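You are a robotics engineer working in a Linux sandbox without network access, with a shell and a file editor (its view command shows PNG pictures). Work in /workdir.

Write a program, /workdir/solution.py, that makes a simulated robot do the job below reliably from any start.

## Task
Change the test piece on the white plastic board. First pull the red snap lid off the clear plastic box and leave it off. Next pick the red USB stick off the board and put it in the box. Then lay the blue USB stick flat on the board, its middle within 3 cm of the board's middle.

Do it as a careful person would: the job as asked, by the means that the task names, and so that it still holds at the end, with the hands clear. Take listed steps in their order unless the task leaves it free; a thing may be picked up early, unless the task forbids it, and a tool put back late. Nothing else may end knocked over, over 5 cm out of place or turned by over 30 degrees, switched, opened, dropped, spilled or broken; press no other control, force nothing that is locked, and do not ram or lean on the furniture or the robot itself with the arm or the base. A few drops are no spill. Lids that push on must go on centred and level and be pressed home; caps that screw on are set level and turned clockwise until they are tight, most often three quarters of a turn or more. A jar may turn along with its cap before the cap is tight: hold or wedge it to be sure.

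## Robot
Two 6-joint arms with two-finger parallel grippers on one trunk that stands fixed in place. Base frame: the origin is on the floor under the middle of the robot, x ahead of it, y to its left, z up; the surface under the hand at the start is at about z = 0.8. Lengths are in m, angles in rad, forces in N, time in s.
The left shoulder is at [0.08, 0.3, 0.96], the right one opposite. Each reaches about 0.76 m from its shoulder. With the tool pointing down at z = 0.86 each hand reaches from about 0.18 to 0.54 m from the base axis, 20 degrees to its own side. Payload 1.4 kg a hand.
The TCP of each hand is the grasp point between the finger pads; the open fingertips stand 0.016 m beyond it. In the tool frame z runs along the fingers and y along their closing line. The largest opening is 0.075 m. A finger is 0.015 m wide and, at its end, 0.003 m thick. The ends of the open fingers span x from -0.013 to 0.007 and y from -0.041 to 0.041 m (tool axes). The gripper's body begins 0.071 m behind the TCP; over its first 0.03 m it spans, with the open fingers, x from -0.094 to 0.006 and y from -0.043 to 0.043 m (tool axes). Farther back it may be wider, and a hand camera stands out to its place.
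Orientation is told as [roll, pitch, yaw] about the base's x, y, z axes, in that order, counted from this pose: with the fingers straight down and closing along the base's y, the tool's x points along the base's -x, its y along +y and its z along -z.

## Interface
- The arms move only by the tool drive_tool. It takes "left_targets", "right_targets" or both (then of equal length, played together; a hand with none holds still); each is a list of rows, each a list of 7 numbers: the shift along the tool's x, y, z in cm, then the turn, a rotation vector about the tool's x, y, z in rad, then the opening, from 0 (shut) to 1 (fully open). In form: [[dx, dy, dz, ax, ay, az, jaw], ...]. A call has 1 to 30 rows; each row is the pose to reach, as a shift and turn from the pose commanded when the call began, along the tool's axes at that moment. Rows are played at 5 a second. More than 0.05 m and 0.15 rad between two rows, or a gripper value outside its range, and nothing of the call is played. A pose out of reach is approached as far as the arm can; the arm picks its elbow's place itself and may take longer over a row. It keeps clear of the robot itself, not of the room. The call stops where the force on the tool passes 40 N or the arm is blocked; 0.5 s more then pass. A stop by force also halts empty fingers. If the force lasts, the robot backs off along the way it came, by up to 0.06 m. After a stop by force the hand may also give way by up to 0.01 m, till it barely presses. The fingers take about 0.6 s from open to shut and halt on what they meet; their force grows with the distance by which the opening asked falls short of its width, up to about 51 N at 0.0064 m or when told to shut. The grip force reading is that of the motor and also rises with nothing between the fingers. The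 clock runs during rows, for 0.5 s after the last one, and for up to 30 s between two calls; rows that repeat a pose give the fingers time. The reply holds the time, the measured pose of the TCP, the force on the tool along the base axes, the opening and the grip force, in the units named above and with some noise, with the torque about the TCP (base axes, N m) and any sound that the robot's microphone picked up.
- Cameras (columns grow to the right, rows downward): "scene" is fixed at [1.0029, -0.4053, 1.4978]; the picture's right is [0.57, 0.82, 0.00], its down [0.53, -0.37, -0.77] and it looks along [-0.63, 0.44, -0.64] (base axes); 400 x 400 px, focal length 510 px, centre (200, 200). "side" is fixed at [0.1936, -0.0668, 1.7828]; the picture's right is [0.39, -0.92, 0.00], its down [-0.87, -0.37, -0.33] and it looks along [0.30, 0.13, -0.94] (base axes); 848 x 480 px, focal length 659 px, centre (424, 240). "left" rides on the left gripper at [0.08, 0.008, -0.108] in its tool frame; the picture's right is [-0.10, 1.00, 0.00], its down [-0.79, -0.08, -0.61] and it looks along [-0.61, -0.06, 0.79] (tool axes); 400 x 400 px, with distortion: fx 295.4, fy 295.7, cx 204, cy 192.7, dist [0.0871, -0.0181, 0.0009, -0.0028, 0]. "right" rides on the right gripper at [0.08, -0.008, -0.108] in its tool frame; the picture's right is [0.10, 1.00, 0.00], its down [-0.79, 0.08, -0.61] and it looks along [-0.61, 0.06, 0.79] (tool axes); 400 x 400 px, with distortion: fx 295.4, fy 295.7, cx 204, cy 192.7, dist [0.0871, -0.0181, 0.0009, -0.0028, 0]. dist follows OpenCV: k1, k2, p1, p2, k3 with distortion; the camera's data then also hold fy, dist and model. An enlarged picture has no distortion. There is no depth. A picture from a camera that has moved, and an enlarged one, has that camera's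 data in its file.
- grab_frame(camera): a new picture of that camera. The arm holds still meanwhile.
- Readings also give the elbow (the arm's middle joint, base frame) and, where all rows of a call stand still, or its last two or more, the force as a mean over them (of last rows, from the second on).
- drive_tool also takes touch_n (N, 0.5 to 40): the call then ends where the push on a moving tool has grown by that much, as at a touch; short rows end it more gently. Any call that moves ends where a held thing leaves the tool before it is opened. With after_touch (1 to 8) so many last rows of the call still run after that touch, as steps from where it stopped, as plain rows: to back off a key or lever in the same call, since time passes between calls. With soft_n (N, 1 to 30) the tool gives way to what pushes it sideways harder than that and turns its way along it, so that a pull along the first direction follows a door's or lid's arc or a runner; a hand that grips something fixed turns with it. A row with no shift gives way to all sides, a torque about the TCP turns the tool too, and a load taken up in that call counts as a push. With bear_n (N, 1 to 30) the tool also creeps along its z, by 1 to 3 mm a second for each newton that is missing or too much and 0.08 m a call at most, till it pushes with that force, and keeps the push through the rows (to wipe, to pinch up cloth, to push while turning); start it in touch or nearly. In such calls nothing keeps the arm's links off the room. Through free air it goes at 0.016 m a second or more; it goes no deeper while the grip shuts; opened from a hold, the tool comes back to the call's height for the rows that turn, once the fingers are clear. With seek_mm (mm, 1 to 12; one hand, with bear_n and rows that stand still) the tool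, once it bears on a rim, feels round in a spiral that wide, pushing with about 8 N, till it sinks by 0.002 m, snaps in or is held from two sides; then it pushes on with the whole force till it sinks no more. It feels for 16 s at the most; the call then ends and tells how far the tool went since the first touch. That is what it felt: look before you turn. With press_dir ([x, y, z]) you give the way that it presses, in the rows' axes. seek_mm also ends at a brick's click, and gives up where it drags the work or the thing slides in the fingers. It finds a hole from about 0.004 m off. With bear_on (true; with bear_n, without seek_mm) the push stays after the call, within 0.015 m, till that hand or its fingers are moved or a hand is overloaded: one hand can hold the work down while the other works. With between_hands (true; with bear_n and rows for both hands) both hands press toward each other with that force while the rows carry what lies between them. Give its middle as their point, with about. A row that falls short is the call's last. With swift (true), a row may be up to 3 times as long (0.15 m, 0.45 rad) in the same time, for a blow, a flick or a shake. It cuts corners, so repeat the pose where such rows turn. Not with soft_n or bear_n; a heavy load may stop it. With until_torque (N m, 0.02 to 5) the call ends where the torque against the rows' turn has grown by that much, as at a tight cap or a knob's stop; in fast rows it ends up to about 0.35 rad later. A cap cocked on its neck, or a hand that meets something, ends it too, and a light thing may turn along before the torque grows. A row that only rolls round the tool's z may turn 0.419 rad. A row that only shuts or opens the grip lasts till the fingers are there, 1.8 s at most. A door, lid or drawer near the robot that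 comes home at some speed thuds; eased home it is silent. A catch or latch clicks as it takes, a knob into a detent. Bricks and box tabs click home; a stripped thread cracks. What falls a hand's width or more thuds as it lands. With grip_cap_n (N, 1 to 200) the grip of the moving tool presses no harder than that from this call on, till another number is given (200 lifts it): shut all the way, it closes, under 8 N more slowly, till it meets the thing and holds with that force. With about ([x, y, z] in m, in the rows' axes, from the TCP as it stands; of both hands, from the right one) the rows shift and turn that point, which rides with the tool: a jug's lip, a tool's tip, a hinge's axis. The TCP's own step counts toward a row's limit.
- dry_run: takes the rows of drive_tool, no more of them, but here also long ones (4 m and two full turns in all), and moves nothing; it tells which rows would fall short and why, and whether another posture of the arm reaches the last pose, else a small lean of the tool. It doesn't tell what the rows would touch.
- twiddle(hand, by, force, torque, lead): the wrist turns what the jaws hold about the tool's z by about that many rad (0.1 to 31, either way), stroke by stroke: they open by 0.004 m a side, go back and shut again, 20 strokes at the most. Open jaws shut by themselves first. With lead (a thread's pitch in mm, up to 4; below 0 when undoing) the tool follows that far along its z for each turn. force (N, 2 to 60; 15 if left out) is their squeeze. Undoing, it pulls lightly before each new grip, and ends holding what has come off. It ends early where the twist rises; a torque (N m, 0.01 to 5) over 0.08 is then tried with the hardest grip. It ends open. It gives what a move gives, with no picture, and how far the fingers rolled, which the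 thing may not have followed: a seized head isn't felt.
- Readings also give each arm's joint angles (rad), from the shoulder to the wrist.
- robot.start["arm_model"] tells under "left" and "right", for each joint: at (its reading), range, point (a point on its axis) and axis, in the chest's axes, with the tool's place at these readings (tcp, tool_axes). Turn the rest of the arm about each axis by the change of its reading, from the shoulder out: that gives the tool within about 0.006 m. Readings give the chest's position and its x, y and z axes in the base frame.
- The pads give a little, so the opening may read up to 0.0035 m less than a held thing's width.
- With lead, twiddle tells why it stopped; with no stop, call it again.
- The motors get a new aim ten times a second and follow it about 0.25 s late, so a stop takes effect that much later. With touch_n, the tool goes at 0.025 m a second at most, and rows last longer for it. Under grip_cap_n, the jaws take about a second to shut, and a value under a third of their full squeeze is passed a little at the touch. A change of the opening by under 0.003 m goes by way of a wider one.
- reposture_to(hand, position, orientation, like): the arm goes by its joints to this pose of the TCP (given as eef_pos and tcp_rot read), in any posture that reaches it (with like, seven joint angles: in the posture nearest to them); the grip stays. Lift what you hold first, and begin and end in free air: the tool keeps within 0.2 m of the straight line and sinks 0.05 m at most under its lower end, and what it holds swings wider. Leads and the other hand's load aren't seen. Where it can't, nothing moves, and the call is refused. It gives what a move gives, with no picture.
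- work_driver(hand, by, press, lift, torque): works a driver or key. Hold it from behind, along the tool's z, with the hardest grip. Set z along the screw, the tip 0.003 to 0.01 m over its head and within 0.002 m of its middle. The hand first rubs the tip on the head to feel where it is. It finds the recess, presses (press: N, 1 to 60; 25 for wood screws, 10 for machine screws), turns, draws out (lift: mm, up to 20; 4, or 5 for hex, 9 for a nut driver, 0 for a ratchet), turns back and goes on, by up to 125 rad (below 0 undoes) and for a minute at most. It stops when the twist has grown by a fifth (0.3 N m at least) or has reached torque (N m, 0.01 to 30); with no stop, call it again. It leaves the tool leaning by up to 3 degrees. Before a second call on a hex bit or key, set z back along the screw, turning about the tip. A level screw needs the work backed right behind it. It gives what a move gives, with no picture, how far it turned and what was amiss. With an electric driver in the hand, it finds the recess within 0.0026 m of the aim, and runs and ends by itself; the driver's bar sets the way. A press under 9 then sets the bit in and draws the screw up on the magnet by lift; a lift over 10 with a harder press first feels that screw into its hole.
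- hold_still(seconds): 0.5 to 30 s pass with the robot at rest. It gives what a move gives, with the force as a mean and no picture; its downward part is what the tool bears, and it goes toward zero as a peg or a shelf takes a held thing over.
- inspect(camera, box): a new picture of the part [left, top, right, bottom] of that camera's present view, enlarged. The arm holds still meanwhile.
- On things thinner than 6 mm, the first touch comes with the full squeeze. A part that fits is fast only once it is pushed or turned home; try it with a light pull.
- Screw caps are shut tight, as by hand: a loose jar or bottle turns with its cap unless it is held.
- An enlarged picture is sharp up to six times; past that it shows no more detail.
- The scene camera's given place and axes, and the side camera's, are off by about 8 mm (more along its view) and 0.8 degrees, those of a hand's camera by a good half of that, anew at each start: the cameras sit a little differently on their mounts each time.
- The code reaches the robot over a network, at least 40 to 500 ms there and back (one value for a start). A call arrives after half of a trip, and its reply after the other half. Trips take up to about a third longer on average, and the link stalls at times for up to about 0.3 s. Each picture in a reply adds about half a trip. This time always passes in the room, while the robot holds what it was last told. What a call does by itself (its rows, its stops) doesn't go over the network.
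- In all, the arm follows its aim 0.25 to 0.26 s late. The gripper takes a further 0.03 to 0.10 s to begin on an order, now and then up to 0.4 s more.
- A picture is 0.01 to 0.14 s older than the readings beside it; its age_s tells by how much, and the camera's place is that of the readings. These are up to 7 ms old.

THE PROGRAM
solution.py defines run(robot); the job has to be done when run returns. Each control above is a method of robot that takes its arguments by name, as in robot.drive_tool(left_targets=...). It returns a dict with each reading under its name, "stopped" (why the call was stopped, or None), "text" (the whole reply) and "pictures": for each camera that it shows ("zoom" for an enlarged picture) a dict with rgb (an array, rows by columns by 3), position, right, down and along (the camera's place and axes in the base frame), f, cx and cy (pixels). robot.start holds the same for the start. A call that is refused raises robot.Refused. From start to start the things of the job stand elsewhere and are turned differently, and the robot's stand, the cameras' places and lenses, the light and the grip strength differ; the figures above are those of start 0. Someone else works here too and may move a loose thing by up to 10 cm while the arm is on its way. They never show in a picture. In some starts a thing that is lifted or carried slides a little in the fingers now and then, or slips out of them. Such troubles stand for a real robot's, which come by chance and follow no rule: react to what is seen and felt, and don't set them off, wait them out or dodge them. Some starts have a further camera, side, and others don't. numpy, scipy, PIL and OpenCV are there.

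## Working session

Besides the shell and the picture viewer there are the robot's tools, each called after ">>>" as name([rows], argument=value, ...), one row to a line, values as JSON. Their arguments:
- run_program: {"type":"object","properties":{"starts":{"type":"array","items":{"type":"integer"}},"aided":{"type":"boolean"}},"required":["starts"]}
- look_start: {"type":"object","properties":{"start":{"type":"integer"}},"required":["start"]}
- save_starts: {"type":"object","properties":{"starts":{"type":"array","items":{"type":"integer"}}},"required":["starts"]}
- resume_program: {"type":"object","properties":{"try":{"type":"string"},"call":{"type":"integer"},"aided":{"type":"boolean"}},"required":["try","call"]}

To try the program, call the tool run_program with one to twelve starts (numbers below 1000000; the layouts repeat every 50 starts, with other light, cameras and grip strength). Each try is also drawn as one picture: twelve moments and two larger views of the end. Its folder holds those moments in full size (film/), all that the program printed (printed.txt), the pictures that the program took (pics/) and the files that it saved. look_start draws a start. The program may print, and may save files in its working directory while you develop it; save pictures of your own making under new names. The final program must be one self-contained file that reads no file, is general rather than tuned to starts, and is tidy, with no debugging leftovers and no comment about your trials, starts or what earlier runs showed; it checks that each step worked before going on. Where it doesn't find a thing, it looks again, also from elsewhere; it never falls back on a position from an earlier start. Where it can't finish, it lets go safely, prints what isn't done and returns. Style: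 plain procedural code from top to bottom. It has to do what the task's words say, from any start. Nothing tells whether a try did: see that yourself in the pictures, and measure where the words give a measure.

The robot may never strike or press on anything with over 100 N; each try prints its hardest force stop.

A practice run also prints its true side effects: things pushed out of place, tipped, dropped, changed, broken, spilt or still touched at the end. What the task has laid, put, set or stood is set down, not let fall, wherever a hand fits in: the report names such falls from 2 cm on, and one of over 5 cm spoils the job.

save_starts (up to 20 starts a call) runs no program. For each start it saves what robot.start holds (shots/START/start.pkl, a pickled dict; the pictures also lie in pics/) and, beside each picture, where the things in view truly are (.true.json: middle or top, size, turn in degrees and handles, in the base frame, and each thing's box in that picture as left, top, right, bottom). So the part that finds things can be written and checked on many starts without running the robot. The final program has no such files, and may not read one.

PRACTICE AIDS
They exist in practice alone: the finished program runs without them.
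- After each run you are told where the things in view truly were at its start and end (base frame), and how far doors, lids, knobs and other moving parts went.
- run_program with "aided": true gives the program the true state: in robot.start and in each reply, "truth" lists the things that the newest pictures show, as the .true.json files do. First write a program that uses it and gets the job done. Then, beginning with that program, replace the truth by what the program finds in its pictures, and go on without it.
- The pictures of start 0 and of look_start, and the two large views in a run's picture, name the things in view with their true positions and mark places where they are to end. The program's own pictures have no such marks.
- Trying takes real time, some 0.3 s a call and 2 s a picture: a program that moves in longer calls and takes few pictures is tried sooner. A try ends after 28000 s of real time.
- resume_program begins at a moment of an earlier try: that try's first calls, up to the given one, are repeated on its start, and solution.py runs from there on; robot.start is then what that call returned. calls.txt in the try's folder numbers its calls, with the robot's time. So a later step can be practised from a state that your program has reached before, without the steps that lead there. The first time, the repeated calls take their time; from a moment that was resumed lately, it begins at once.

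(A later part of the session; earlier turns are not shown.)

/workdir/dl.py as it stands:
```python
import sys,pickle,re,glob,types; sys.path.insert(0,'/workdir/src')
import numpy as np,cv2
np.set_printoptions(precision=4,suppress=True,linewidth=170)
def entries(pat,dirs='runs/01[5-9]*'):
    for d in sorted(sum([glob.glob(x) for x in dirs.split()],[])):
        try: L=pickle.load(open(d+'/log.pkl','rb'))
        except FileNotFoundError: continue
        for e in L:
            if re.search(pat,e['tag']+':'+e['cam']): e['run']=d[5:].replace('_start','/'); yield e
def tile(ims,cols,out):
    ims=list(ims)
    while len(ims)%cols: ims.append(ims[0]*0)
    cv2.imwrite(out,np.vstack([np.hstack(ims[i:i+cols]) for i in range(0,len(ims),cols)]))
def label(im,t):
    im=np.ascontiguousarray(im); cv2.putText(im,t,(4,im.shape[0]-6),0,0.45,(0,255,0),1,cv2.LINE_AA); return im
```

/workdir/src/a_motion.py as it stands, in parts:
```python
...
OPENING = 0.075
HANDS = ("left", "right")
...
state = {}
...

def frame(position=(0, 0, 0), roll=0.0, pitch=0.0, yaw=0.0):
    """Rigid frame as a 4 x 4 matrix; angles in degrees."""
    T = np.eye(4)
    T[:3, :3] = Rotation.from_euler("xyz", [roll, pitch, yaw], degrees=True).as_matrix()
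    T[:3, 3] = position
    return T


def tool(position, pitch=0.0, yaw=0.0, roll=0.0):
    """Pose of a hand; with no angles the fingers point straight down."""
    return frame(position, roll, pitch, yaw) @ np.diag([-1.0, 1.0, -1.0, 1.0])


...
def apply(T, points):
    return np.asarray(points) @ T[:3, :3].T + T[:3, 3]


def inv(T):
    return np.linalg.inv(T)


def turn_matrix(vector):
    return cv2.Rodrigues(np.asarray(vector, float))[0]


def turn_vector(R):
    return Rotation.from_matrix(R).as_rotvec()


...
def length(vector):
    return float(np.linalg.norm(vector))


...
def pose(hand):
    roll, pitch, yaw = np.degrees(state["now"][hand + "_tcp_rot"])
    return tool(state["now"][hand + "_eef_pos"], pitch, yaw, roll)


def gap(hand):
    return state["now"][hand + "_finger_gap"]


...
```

View /workdir/v/a.png

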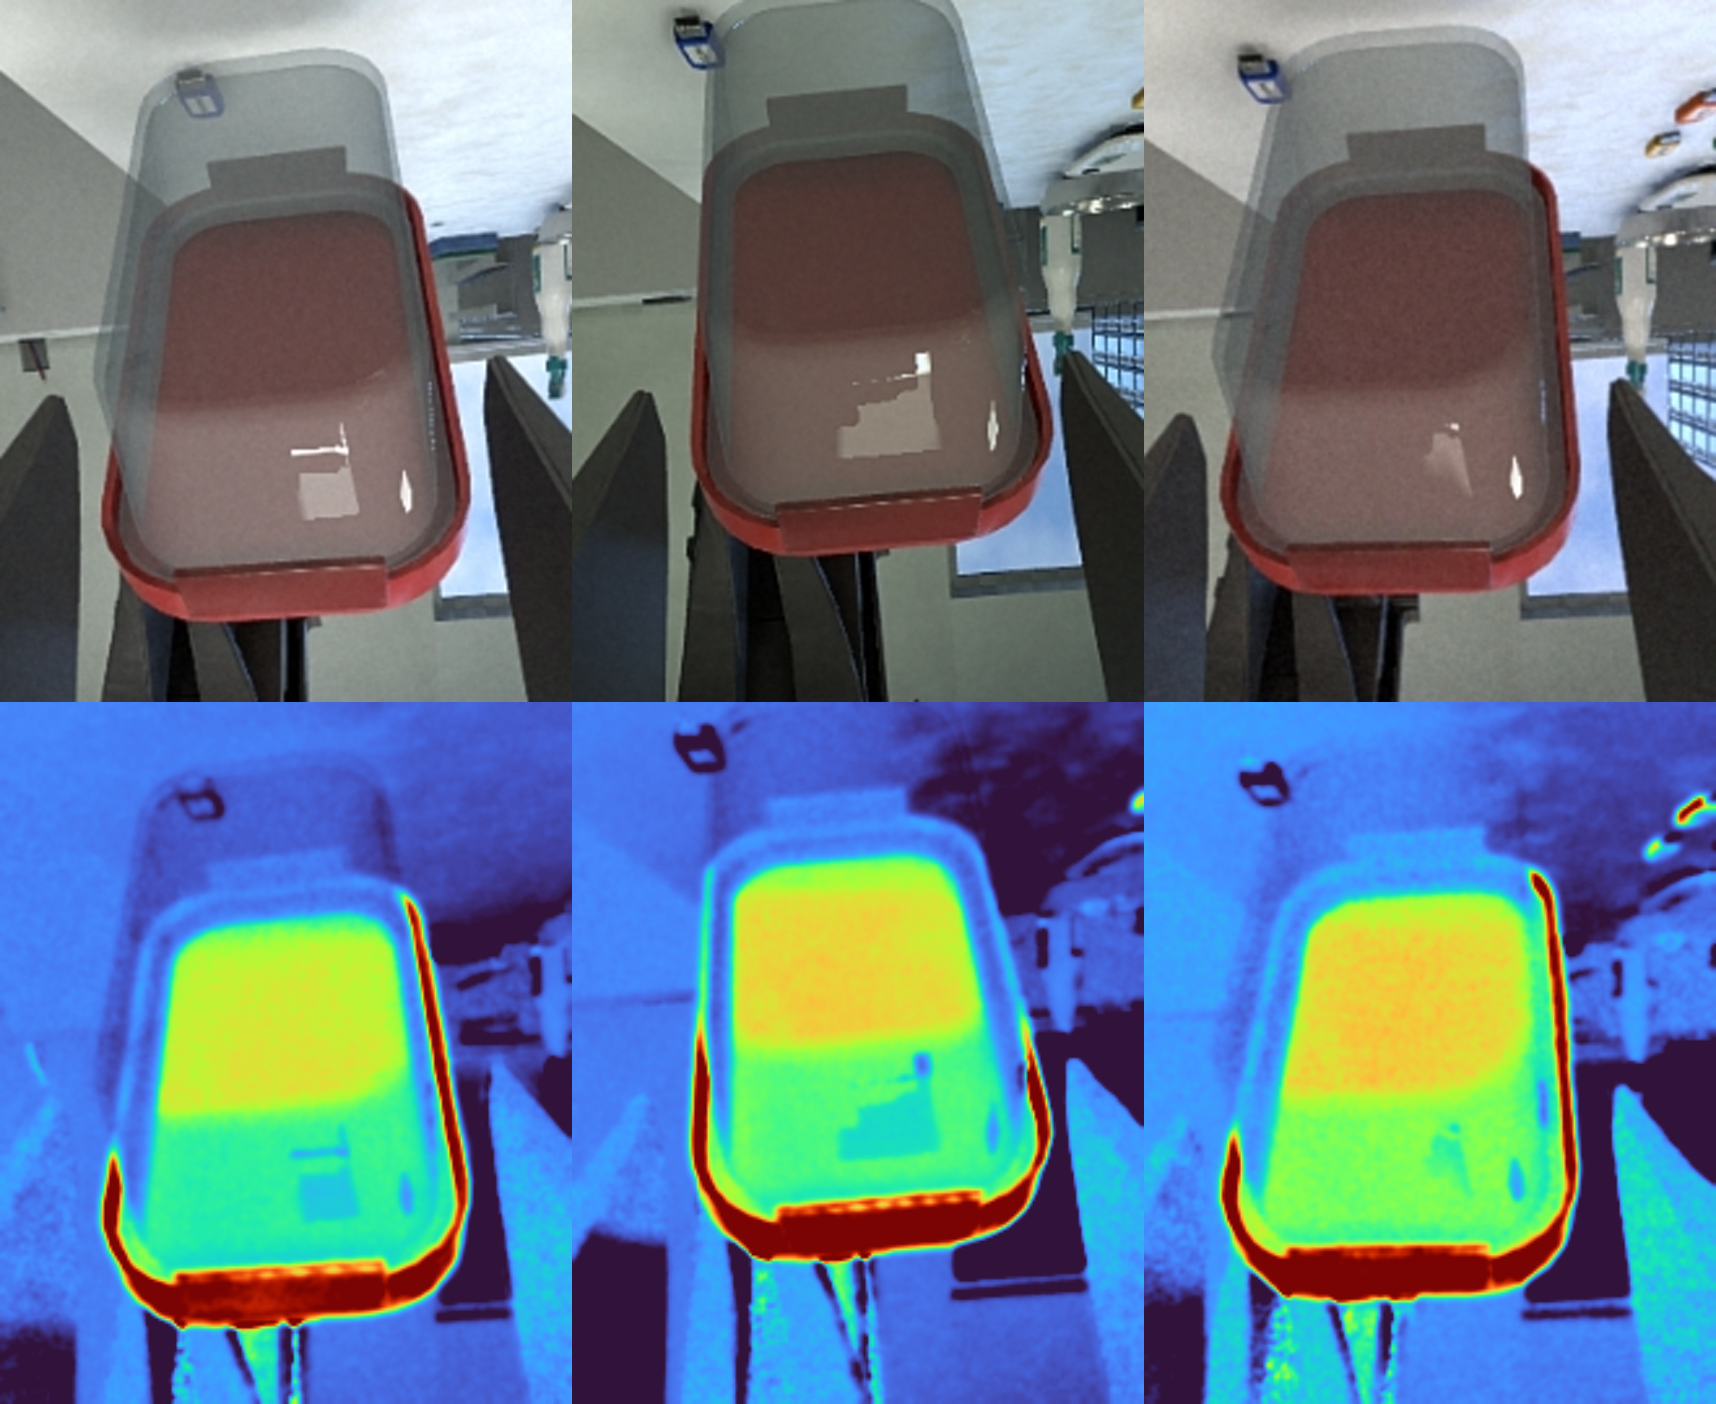

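```bash
cd /workdir/src; cat > b_vision.py <<'E'


# ---------------------------------------------------------------- pictures

def project(picture, points):
    """Pixels of points given in the base frame."""
    points = np.asarray(points) - picture["position"]
    depth = np.maximum(points @ picture["along"], 0.01)
    x, y = points @ picture["right"] / depth, points @ picture["down"] / depth
    if picture.get("dist") is not None:
        k1, k2, p1, p2 = picture["dist"][:4]
        r2 = np.minimum(x * x + y * y, 2.0)
        k = 1 + k1 * r2 + k2 * r2 * r2
        x, y = x * k + 2 * p1 * x * y + p2 * (r2 + 2 * x * x), y * k + p1 * (r2 + 2 * y * y) + 2 * p2 * x * y
    return np.stack([picture["cx"] + picture["f"] * x, picture["cy"] + picture.get("fy", picture["f"]) * y], -1)


def sample(image, pixels):
    """Values of an image at pixels of any array shape."""
    flat = np.clip(pixels, -9999, 9999).astype(np.float32).reshape(-1, pixels.shape[-2], 2)
    values = cv2.remap(image, flat, None, cv2.INTER_LINEAR, borderMode=cv2.BORDER_REPLICATE)
    return values.reshape(pixels.shape[:-1] + image.shape[2:])


def in_view(picture, pixels):
    """Which pixels lie in the picture and aren't hidden by the camera's own gripper."""
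    return sample(picture["clear"], pixels[None])[0] > 0.99


def prepare(picture, hand_pose=None, opening=OPENING, mount=(0, 0, 0)):
    """Add the channels used below to a picture, and mask the gripper of a hand's camera."""
    picture = dict(picture)
    rgb = cv2.GaussianBlur(picture["rgb"].astype(np.float32), (0, 0), 0.7) + 6
    clear = np.zeros(rgb.shape[:2], np.float32)
    clear[2:-2, 2:-2] = 1
    if hand_pose is not None:
        picture["position"] = picture["position"] + hand_pose[:3, :3] @ mount
        parts = [[(x, y, z) for x in (-0.1, 0.008) for y in (-0.055, 0.055) for z in (-0.056, -0.09)]]
        for side in (-1, 1):
            parts.append([(x, side * (opening / 2 + y), z)
                          for far, thick, z in ((-0.008, 0.004, 0.017), (-0.1, 0.031, -0.045), (-0.1, 0.031, -0.07))
                          for x in (far, 0.006) for y in (-0.001, thick)])
        for part in parts:
            hull = cv2.convexHull(np.round(project(picture, apply(hand_pose, part))).astype(np.int32))
            cv2.fillConvexPoly(clear, hull, 0)
    brightness = rgb.mean(2)
    seen = (clear > 0) & (rgb.max(2) < 258) & (rgb.min(2) > 0.6 * rgb.max(2))
    white = np.ones(3)
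    if seen.sum() > 500:
        white = np.median(rgb[seen & (brightness >= np.percentile(brightness[seen], 65))], axis=0)
    red, green, blue = np.moveaxis(np.log(rgb / white.astype(np.float32)), 2, 0)
    picture.update(clear=clear, light=(red + green + blue) / 3, hue=green - blue,
                   red=red - np.maximum(green, blue), blue=blue - np.maximum(red, green))
    return picture


# ---------------------------------------------------------------- fitting outlines

def changed(T, points, changes):
    """Points of the frame T after each of several small shifts and turns (rows of 6) of it."""
    turns = Rotation.from_rotvec(changes[:, 3:]).as_matrix()
    return apply(T, points @ turns.transpose(0, 2, 1) + changes[:, None, :3])


def edge_normals(picture, T, points, tangents):
    """Pixels of outline points and the outline's normals there, pointing outward."""
    pixels = project(picture, apply(T, points))
    along = project(picture, apply(T, points + 0.001 * tangents)) - pixels
    along /= np.linalg.norm(along, axis=1, keepdims=True) + 1e-9
    return pixels, np.column_stack([-along[:, 1], along[:, 0]])


def fit(picture, image, outline, guess, spread, contrast, search=True):
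    """Fit a thing's outline to the edges where `image` falls by about `contrast` or more.

    outline(eye) gives points and tangents in the thing's frame, counter-clockwise as seen
    from the eye. `spread` is the doubt about the guess: three shifts (m) and three turns
    (rad) in the thing's frame. Returns the frame and the share of the visible outline that
    lies on an edge.
    """
    spread = np.maximum(spread, 1e-6)
    eye = apply(inv(guess), picture["position"])
    points, tangents = outline(eye)
    change = np.zeros(6)

    def placed(change):
        T = frame(change[:3])
        T[:3, :3] = turn_matrix(change[3:])
        return guess @ T

    if search:
        random = np.random.default_rng(0)
        scatter = np.diag(spread ** 2)
        for _ in range(9):
            tries = random.multivariate_normal(change, scatter, 700, method="cholesky")
            pixels, normals = edge_normals(picture, placed(change), points, tangents)
            shown = in_view(picture, pixels)
            if shown.sum() < 8:
                return guess, 0.0
            moved = project(picture, changed(guess, points[shown], tries))
            width = np.clip(0.5 * np.median(np.abs(((moved - pixels[shown]) * normals[shown]).sum(2))), 1.5, 7)
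            fall = sample(image, moved - width * normals[shown]) - sample(image, moved + width * normals[shown])
            score = (np.tanh(fall / contrast) * sample(picture["clear"], moved)).mean(1)
            best = tries[np.argsort(0.004 * ((tries / spread) ** 2).sum(1) - score)[:35]]
            change = best.mean(0)
            scatter = 0.75 * np.cov(best.T) + 0.25 * scatter
    for reach in (6, 5, 4, 3, 3):
        points, tangents = outline(apply(inv(placed(change)), picture["position"]))
        pixels, normals = edge_normals(picture, placed(change), points, tangents)
        shown = in_view(picture, pixels - 3 * normals) & in_view(picture, pixels + 3 * normals)
        if shown.sum() < 8:
            return guess, 0.0
        points, pixels, normals = points[shown], pixels[shown], normals[shown]
        offsets = np.arange(-reach, reach + 0.1, 0.25)
        across = pixels[:, None] + offsets[:, None] * normals[:, None]
        fall = sample(image, across - 1.5 * normals[:, None]) - sample(image, across + 1.5 * normals[:, None])
        found, weight = offsets[fall.argmax(1)], np.clip(fall.max(1) / contrast, 0, 1)

        def misses(change):
            moved = project(picture, changed(guess, points, change[None]))[0]
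            miss = ((moved - pixels) * normals).sum(1) - found
            return np.r_[weight * np.sign(miss) * np.sqrt(np.log1p(miss ** 2)), 0.7 * change / spread]

        change = least_squares(misses, change, x_scale=spread, max_nfev=12).x
    state["dbg"] = (pixels, normals, found, weight, points)
    return placed(change), float(np.mean((np.abs(found) < 1.6) & (weight > 0.5)))


def line(start, end, count):
    points = np.linspace(start, end, count)
    return points, np.tile(np.subtract(end, start) / length(np.subtract(end, start)), (count, 1))


def joined(parts):
    return np.vstack([part[0] for part in parts]), np.vstack([part[1] for part in parts])


def finger_outline(opening):
    """The fingers' ends as the hand's camera sees them, in the tool frame."""
    parts = []
    for side in (-1, 1):
        inner, outer = side * opening / 2, side * (opening / 2 + 0.003)
        edges = [((0.005, inner, 0.016), (0.005, outer, 0.016), 4),
                 ((0.005, outer + side * 0.0003, 0.014), (0.005, outer + side * 0.0017, 0.004), 6),
                 ((-0.030, inner, -0.007), (-0.009, inner, 0.014), 10)]
        parts += [line(*((a, b) if side < 0 else (b, a)), count) for a, b, count in edges]
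    return joined(parts)
E
cd ..; cat > dv.py <<'E'
from dl import *
import os
src=''.join(open('/workdir/src/'+f).read() for f in ('a_motion.py','b_vision.py'))
exec(compile(src,'src','exec'))
def hp(e,h=None):
    state['now']=e['now']; return pose(h or e['cam'])
def overlay(pic,T,ol,k=2,crop=None,extra=()):
    im=cv2.resize(pic['rgb'][:,:,::-1],None,fx=k,fy=k,interpolation=cv2.INTER_CUBIC)
    P,t=ol(apply(inv(T),pic['position'])); uv,n=edge_normals(pic,T,P,t)
    for (u,v),m in zip((uv+0.5)*k-0.5,n):
        cv2.line(im,(int(round(u)),int(round(v))),(int(round(u+4*m[0])),int(round(v+4*m[1]))),(0,255,255),1); cv2.circle(im,(int(round(u)),int(round(v))),1,(0,255,0),-1)
    c=cv2.resize(pic['clear'],None,fx=k,fy=k)>0.5
    ct=cv2.findContours(c.astype(np.uint8),cv2.RETR_LIST,cv2.CHAIN_APPROX_SIMPLE)[0]; cv2.drawContours(im,ct,-1,(255,100,0),1)
    if crop: im=im[int(crop[1]*k):int(crop[3]*k),int(crop[0]*k):int(crop[2]*k)]
    return im
E
cat > t.py <<'E'
from dv import *
ims=[]
for e in entries('^(park:right|red_hi:left|redR_hi:left|blue_mid|overview0:right)','runs/016_start8 runs/016_start3'):
    H=hp(e); g=gap(e['cam']); pic=prepare(e['pic']); ol=lambda eye:finger_outline(g)
    T,q=fit(pic,-pic['light'],ol,H,[.004]*3+[0]*3,0.4)
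    m=-(inv(H)@T)[:3,3]; print(e['run'],e['tag'],e['cam'],g,m*1000,q)
    p2=prepare(e['pic'],H,g,m)
    ims.append(label(overlay(p2,H,ol,2,(0,120,400,400)),e['tag']))
tile(ims[:6],2,'v/a.png')
E
python t.py
```

```text
016/3 park right 0.075 [-0.7655 -2.4991  4.5022] 0.85
016/3 overview0 right 0.075 [-0.7989 -2.63    4.3251] 0.875
016/3 redR_hi left 0.04 [-4.0279 -2.7208  3.2852] 0.925
016/3 blue_mid right 0.04 [-0.9286 -2.3054  5.2854] 0.925
016/8 park right 0.075 [ 0.235  -2.6406  6.1008] 0.85
016/8 overview0 right 0.075 [ 0.2054 -2.7512  5.4037] 0.875
016/8 red_hi left 0.04 [-3.3303 -2.5711  4.3472] 0.8
016/8 blue_mid left 0.0404 [  9.9732  -3.1478 -16.8635] 0.65
```

View /workdir/v/a.png

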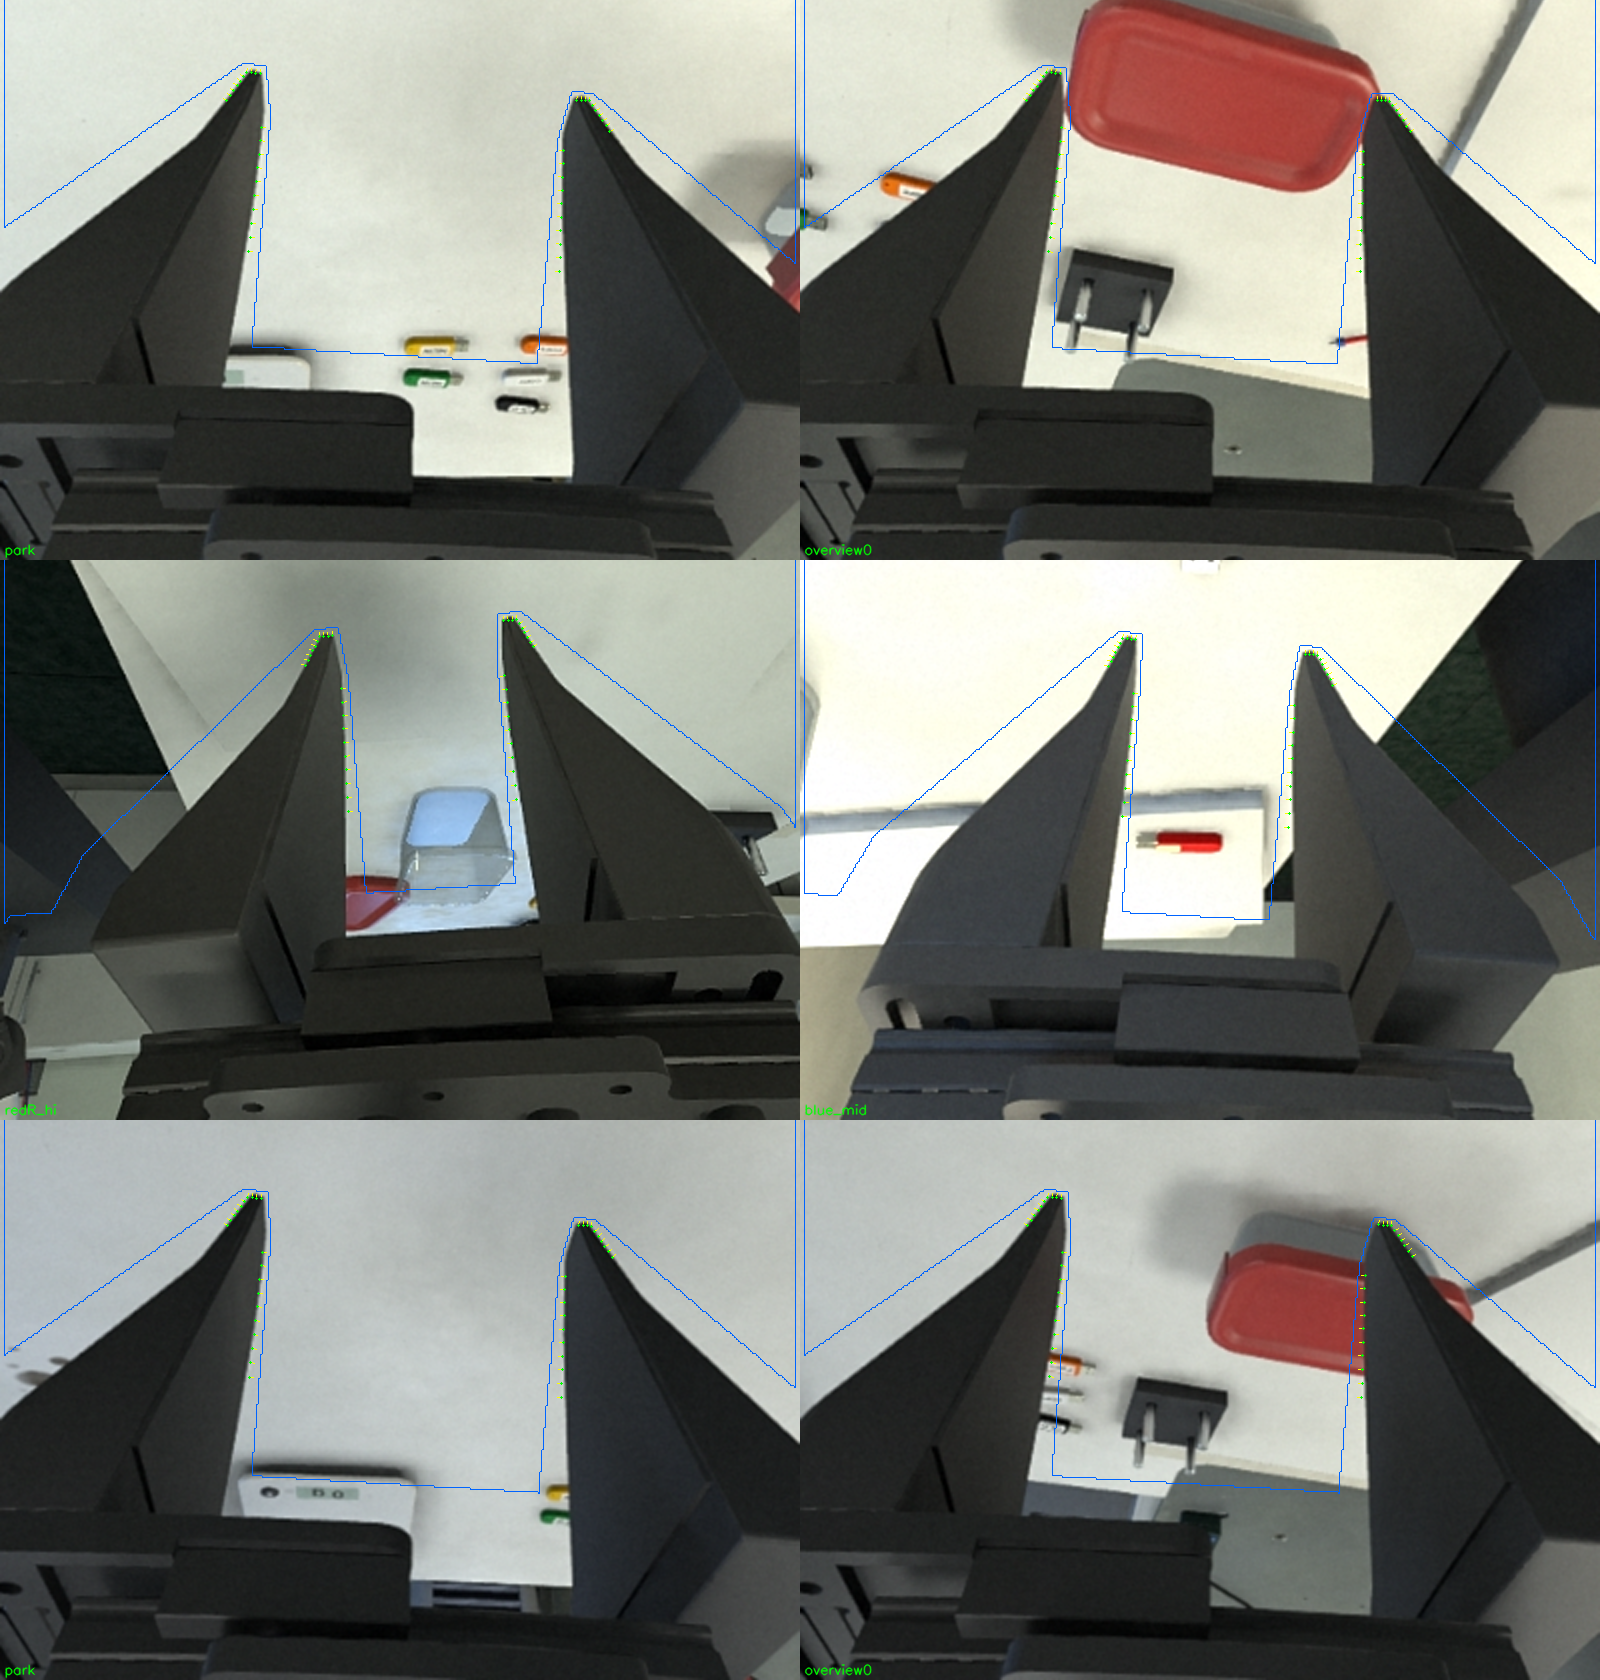

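```bash
cd /workdir; python - <<'E'
s=open('src/b_vision.py').read()
a=s.index("        edges = [((0.005, inner"); b=s.index("        parts += [line(*((a, b)")
s=s[:a]+'''        edges = [((0.005, inner + side * 0.0006, 0.016), (0.005, outer - side * 0.0006, 0.016), 4),
                 ((0.005, outer + side * 0.0001, 0.0145), (0.005, outer + side * 0.0022, 0.002), 8),
                 ((-0.012, inner, 0.011), (0.002, inner, 0.016), 8)]
'''+s[b:]
s=s.replace("((-0.008, 0.004, 0.017), (-0.1, 0.031, -0.045), (-0.1, 0.031, -0.07))","((-0.008, 0.004, 0.017), (-0.1, 0.023, -0.045), (-0.1, 0.023, -0.07))").replace("for z in (-0.056, -0.09)]]","for z in (-0.061, -0.09)]]").replace("for y in (-0.001, thick)]","for y in (0, thick)]")
open('src/b_vision.py','w').write(s)
E
cat > t.py <<'E'
from dv import *
import time
M={'left':[],'right':[]}; t=time.time()
for i in range(60):
    s=pickle.load(open(f'shots/{i}/start.pkl','rb')); state['now']=s
    for h in HANDS:
        H=pose(h); g=gap(h); pic=prepare(s['pictures'][h]); ol=lambda eye:finger_outline(g)
        T,q=fit(pic,-pic['light'],ol,H,[.004]*3+[0]*3,0.4)
        M[h].append(np.r_[-(inv(H)@T)[:3,3]*1000,q])
for h in M:
    A=np.array(M[h]); ok=A[:,3]>0.85; print(h,ok.sum(),A[ok].mean(0),A[ok].std(0),np.sort(A[:,3])[:20].round(2))
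print((time.time()-t)/120)
for e in entries('^(park:right|overview0|red_hi|redR_hi|blue_mid|lid_hi|box_left)','runs/016_start8 runs/016_start3 runs/016_start12'):
    H=hp(e); g=gap(e['cam']); pic=prepare(e['pic']); ol=lambda eye:finger_outline(g)
    T,q=fit(pic,-pic['light'],ol,H,[.004]*3+[0]*3,0.4)
    print(e['run'],e['cam'],e['tag'],g,(-(inv(H)@T)[:3,3]*1000).round(1),round(q,2))
E
python t.py | sort
```

```text
0.09691088596979777
016/12 left overview0 0.0751 [-6.5 -0.6  8.5] 1.0
016/12 left redR_hi 0.0401 [-8.   0.1  8.7] 1.0
016/12 right blue_mid 0.0401 [ 2.  -1.4 -3.3] 1.0
016/12 right box_left 0.0296 [ 1.6 -1.  -2.7] 1.0
016/12 right lid_hi 0.0401 [ 1.4 -1.2 -2.8] 0.93
016/12 right overview0 0.0751 [ 1.9 -1.1 -3.8] 1.0
016/12 right park 0.0751 [ 1.7 -1.5 -3.1] 1.0
016/12 right red_hi 0.0394 [ 1.3 -0.8 -2.3] 1.0
016/3 left overview0 0.075 [-3.8 -1.9  1.3] 0.95
016/3 left redR_hi 0.04 [-3.  -2.7  0.8] 1.0
016/3 right blue_mid 0.04 [ 0.1 -2.3  3. ] 1.0
016/3 right box_left 0.0298 [ 0.2 -2.4  2.6] 1.0
016/3 right lid_hi 0.04 [-0.  -2.4  2.7] 1.0
016/3 right overview0 0.075 [-0.1 -2.6  2.2] 1.0
016/3 right park 0.075 [ 0.1 -2.5  2.2] 1.0
016/3 right red_hi 0.0397 [-0.1 -2.7  2.8] 1.0
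016/8 left blue_mid 0.0404 [  9.2  -2.7 -15.9] 0.72
016/8 left overview0 0.075 [-2.7 -0.8  2.1] 1.0
016/8 left red_hi 0.04 [-2.7 -2.6  2.5] 1.0
016/8 right box_left 0.0297 [-0.1 -2.5  3.6] 0.97
016/8 right lid_hi 0.04 [ 0.5 -2.9  3. ] 0.9
016/8 right overview0 0.075 [ 1.1 -2.9  3.1] 0.95
016/8 right park 0.075 [ 1.1 -2.7  3.8] 1.0
left 58 [-0.3812 -0.3502  0.3909  0.9905] [4.2206 3.1436 4.3824 0.016 ] [0.5  0.7  0.92 0.95 0.95 0.98 0.98 0.98 0.98 0.98 0.98 0.98 0.98 0.98 0.98 0.98 0.98 0.98 0.98 0.98]
right 51 [-0.4262 -0.0825 -0.2463  0.9902] [3.8012 2.744  4.0224 0.0238] [0.68 0.7  0.75 0.78 0.78 0.8  0.82 0.82 0.82 0.88 0.9  0.95 0.98 0.98 0.98 0.98 0.98 0.98 0.98 0.98]
```

```bash
cd /workdir; cat >> src/b_vision.py <<'E'


def rounded(half_width, half_length, radius, count=72):
    """Points round a rounded rectangle and the outward directions there."""
    a, b = half_width - radius, half_length - radius
    points, outward = [], []
    for quarter, (x, y) in enumerate(((a, b), (-a, b), (-a, -b), (a, -b))):
        for angle in (quarter + np.linspace(0, 1, 6)) * np.pi / 2:
            outward.append((np.cos(angle), np.sin(angle)))
            points.append(np.add((x, y), np.multiply(radius, outward[-1])))
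        run = 2 * (b if quarter % 2 else a)
        steps = max(2, round(count * run / (4 * (half_width + half_length))))
        for share in np.arange(1, steps) / steps:
            outward.append(outward[-1])
            points.append(points[-1] + np.array([-outward[-1][1], outward[-1][0]]) * run / steps)
    return np.array(points), np.array(outward)


def silhouette(points, outward, profile, eye):
    """Outline of a body with this (outset, height) profile along its edge, as seen from the eye."""
    outset, height = np.array(profile).T
    away = ((eye[:2] - points) * outward).sum(1)
    best = ((outset - away[:, None]) / np.maximum(np.abs(eye[2] - height), 1e-4)).argmax(1)
    turn = 1 if eye[2] > height.mean() else -1
    return (np.column_stack([points + outset[best, None] * outward, height[best]]),
            turn * np.column_stack([-outward[:, 1], outward[:, 0], np.zeros(len(points))]))


SH = dict(r=0.028, z1=0.065, ins=0.003, to=0.0015, tb=0.043, tt=0.063, ma=0.039, mb=0.075, mr=0.02, mz=0.058, ti=0.0005, a=0.049, b=0.085)


def lid_outline(eye):
    """The lid's outline in the frame of the box: origin under its middle, y along it."""
    points, outward = rounded(SH['a'], SH['b'], SH['r'])
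    skirt = np.abs(points[:, 0]) > 0.029
    parts = [silhouette(points[skirt], outward[skirt], [(0, 0.051), (0, SH['z1']), (-SH['ins'], 0.068)], eye)]
    for end in (-1, 1):
        tab = np.linspace((-0.022, end * SH['b']), (0.022, end * SH['b']), 8)
        profile = [(SH['to'], SH['tb']), (SH['to'], SH['tt']), (-SH['ins'], 0.068)]
        parts.append(silhouette(tab, np.tile((0.0, end), (8, 1)), profile, eye))
    return joined(parts)


def underside_outline(eye):
    """What shows red from under the box's +y end: the near skirt, and the lid in the box's mouth."""
    points, tangents = lid_outline(eye)
    near = points[:, 1] > 0.03
    mouth, outward = rounded(SH['ma'], SH['mb'], SH['mr'])
    far = mouth[:, 1] < 0.02
    return joined([(points[near], tangents[near]), silhouette(mouth[far], outward[far], [(0, SH['mz'])], eye),
                   line((-0.022, SH['b'] + SH['ti'], SH['tb']), (0.022, SH['b'] + SH['ti'], SH['tb']), 8)])
E
sed -i 's/line((-0.022, SH\[.b.\] + SH\[.ti.\], SH\[.tb.\]), (0.022, SH\[.b.\] + SH\[.ti.\], SH\[.tb.\]), 8)/line((0.022, SH["b"] + SH["ti"], SH["tb"]), (-0.022, SH["b"] + SH["ti"], SH["tb"]), 8)/' src/b_vision.py
cat >> dv.py <<'E'
_M={}
def mount(e,h=None):
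    h=h or e['cam']; key=(e['run'],h)
    if key not in _M:
        f='/workdir/runs/'+e['run'].replace('/','_start')
        try: _M[key]=np.load(f+f'/mount_{h}.npy')
        except FileNotFoundError:
            A=[]
            for q in entries('^(start|park|overview|red_hi|redR_hi|lid_hi|blue_hi|box_left|lid_left|redput_after).*:'+h,f[9:]):
                H=hp(q); g=gap(h); pic=prepare(q['pic'])
                T,s=fit(pic,-pic['light'],lambda eye:finger_outline(g),H,[.004]*3+[0]*3,0.4)
                if s>0.9: A.append(-(inv(H)@T)[:3,3])
            _M[key]=np.median(A,0); np.save(f+f'/mount_{h}.npy',_M[key])
    return _M[key]
def prep(e):
    if e['cam'] not in HANDS: return prepare(e['pic'])
    m=mount(e); H=hp(e); return prepare(e['pic'],H,gap(e['cam']),m)
def tru(e,name): return [t for t in e['now']['truth'] if t['name']==name]
def tbox(e):
    t=(tru(e,'sample box') or tru(e,'lid'))[0]; return frame((*t['centre'][:2],0.8),yaw=(t['yaw']+180)%180-90)
RIM = tool((-0.043, 0.03, 0.082), 0, 90)
BOTTOM = tool((0, 0.025, 0.006), -110, -90) @ frame((0.007, 0, -0.016))
def rel(A,B):
    D=inv(A)@B; return np.r_[D[:3,3]*1000,np.degrees(turn_vector(D[:3,:3]))].round(1)
E
cat > t.py <<'E'
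from dv import *
ims=[]
for e in entries('^(lid_hi|lid_lo|bot_110|bot_65|bot_30)','runs/016_start6 runs/016_start26 runs/016_start12'):
    pic=prep(e)
    if 'lid' in e['tag']:
        G=tbox(e); ol=lid_outline; T,q=fit(pic,pic['red'],ol,G,[.008,.008,.005,.05,.05,.06],0.25)
    else:
        G=hp(e,'right')@inv(RIM); ol=underside_outline; T,q=fit(pic,pic['red'],ol,G,[.008,.008,.008,.05,.05,.06],0.12)
    print(e['run'],e['tag'],rel(G,T),round(q,2))
    ims.append(label(overlay(pic,T,ol,1.3,(40,0,330,300)),e['run']+e['tag']))
tile(ims,5,'v/a.png')
E
python t.py
```

```text
016/12 lid_hi [ 0.8  4.9 -4.4 -1.   0.6 -0.2] 1.0
016/12 lid_lo [-0.8  3.6 -1.4 -0.4  2.1  0.1] 1.0
016/12 bot_110 [-9.7 -5.7  0.9 -1.   6.6 -0.3] 0.72
016/12 bot_65 [-9.9 -5.3  0.9 -1.3  6.8 -0.9] 0.79
016/12 bot_30 [-9.5 -6.8  0.2 -2.6  6.3 -0.9] 0.83
016/26 lid_hi [ 6.4 -2.5  0.3 -0.6 -1.5 -3.5] 1.0
016/26 lid_lo [ 0.8  1.   0.5 -0.8 -2.  -3.1] 1.0
016/26 bot_110 [ 1.7 -2.5 12.7 -4.8  2.3  1.7] 0.76
016/26 bot_65 [-0.3 -3.9 10.2 -6.1  2.5  0.6] 0.86
016/26 bot_30 [-0.2 -4.6  9.1 -7.   2.   0.6] 0.9
016/6 lid_hi [-5.3 13.1 -5.   3.4  1.5 -4.4] 0.98
016/6 lid_lo [-10.7   7.7  -7.2   3.    1.6  -4.8] 0.97
016/6 bot_110 [ 1.3 -5.   3.8 -3.6  1.1  3.7] 0.86
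016/6 bot_65 [-0.3 -4.4  2.2 -3.7  1.5  4. ] 0.83
016/6 bot_30 [ 0.4 -2.8  1.7 -3.2  0.   4.6] 0.78
```

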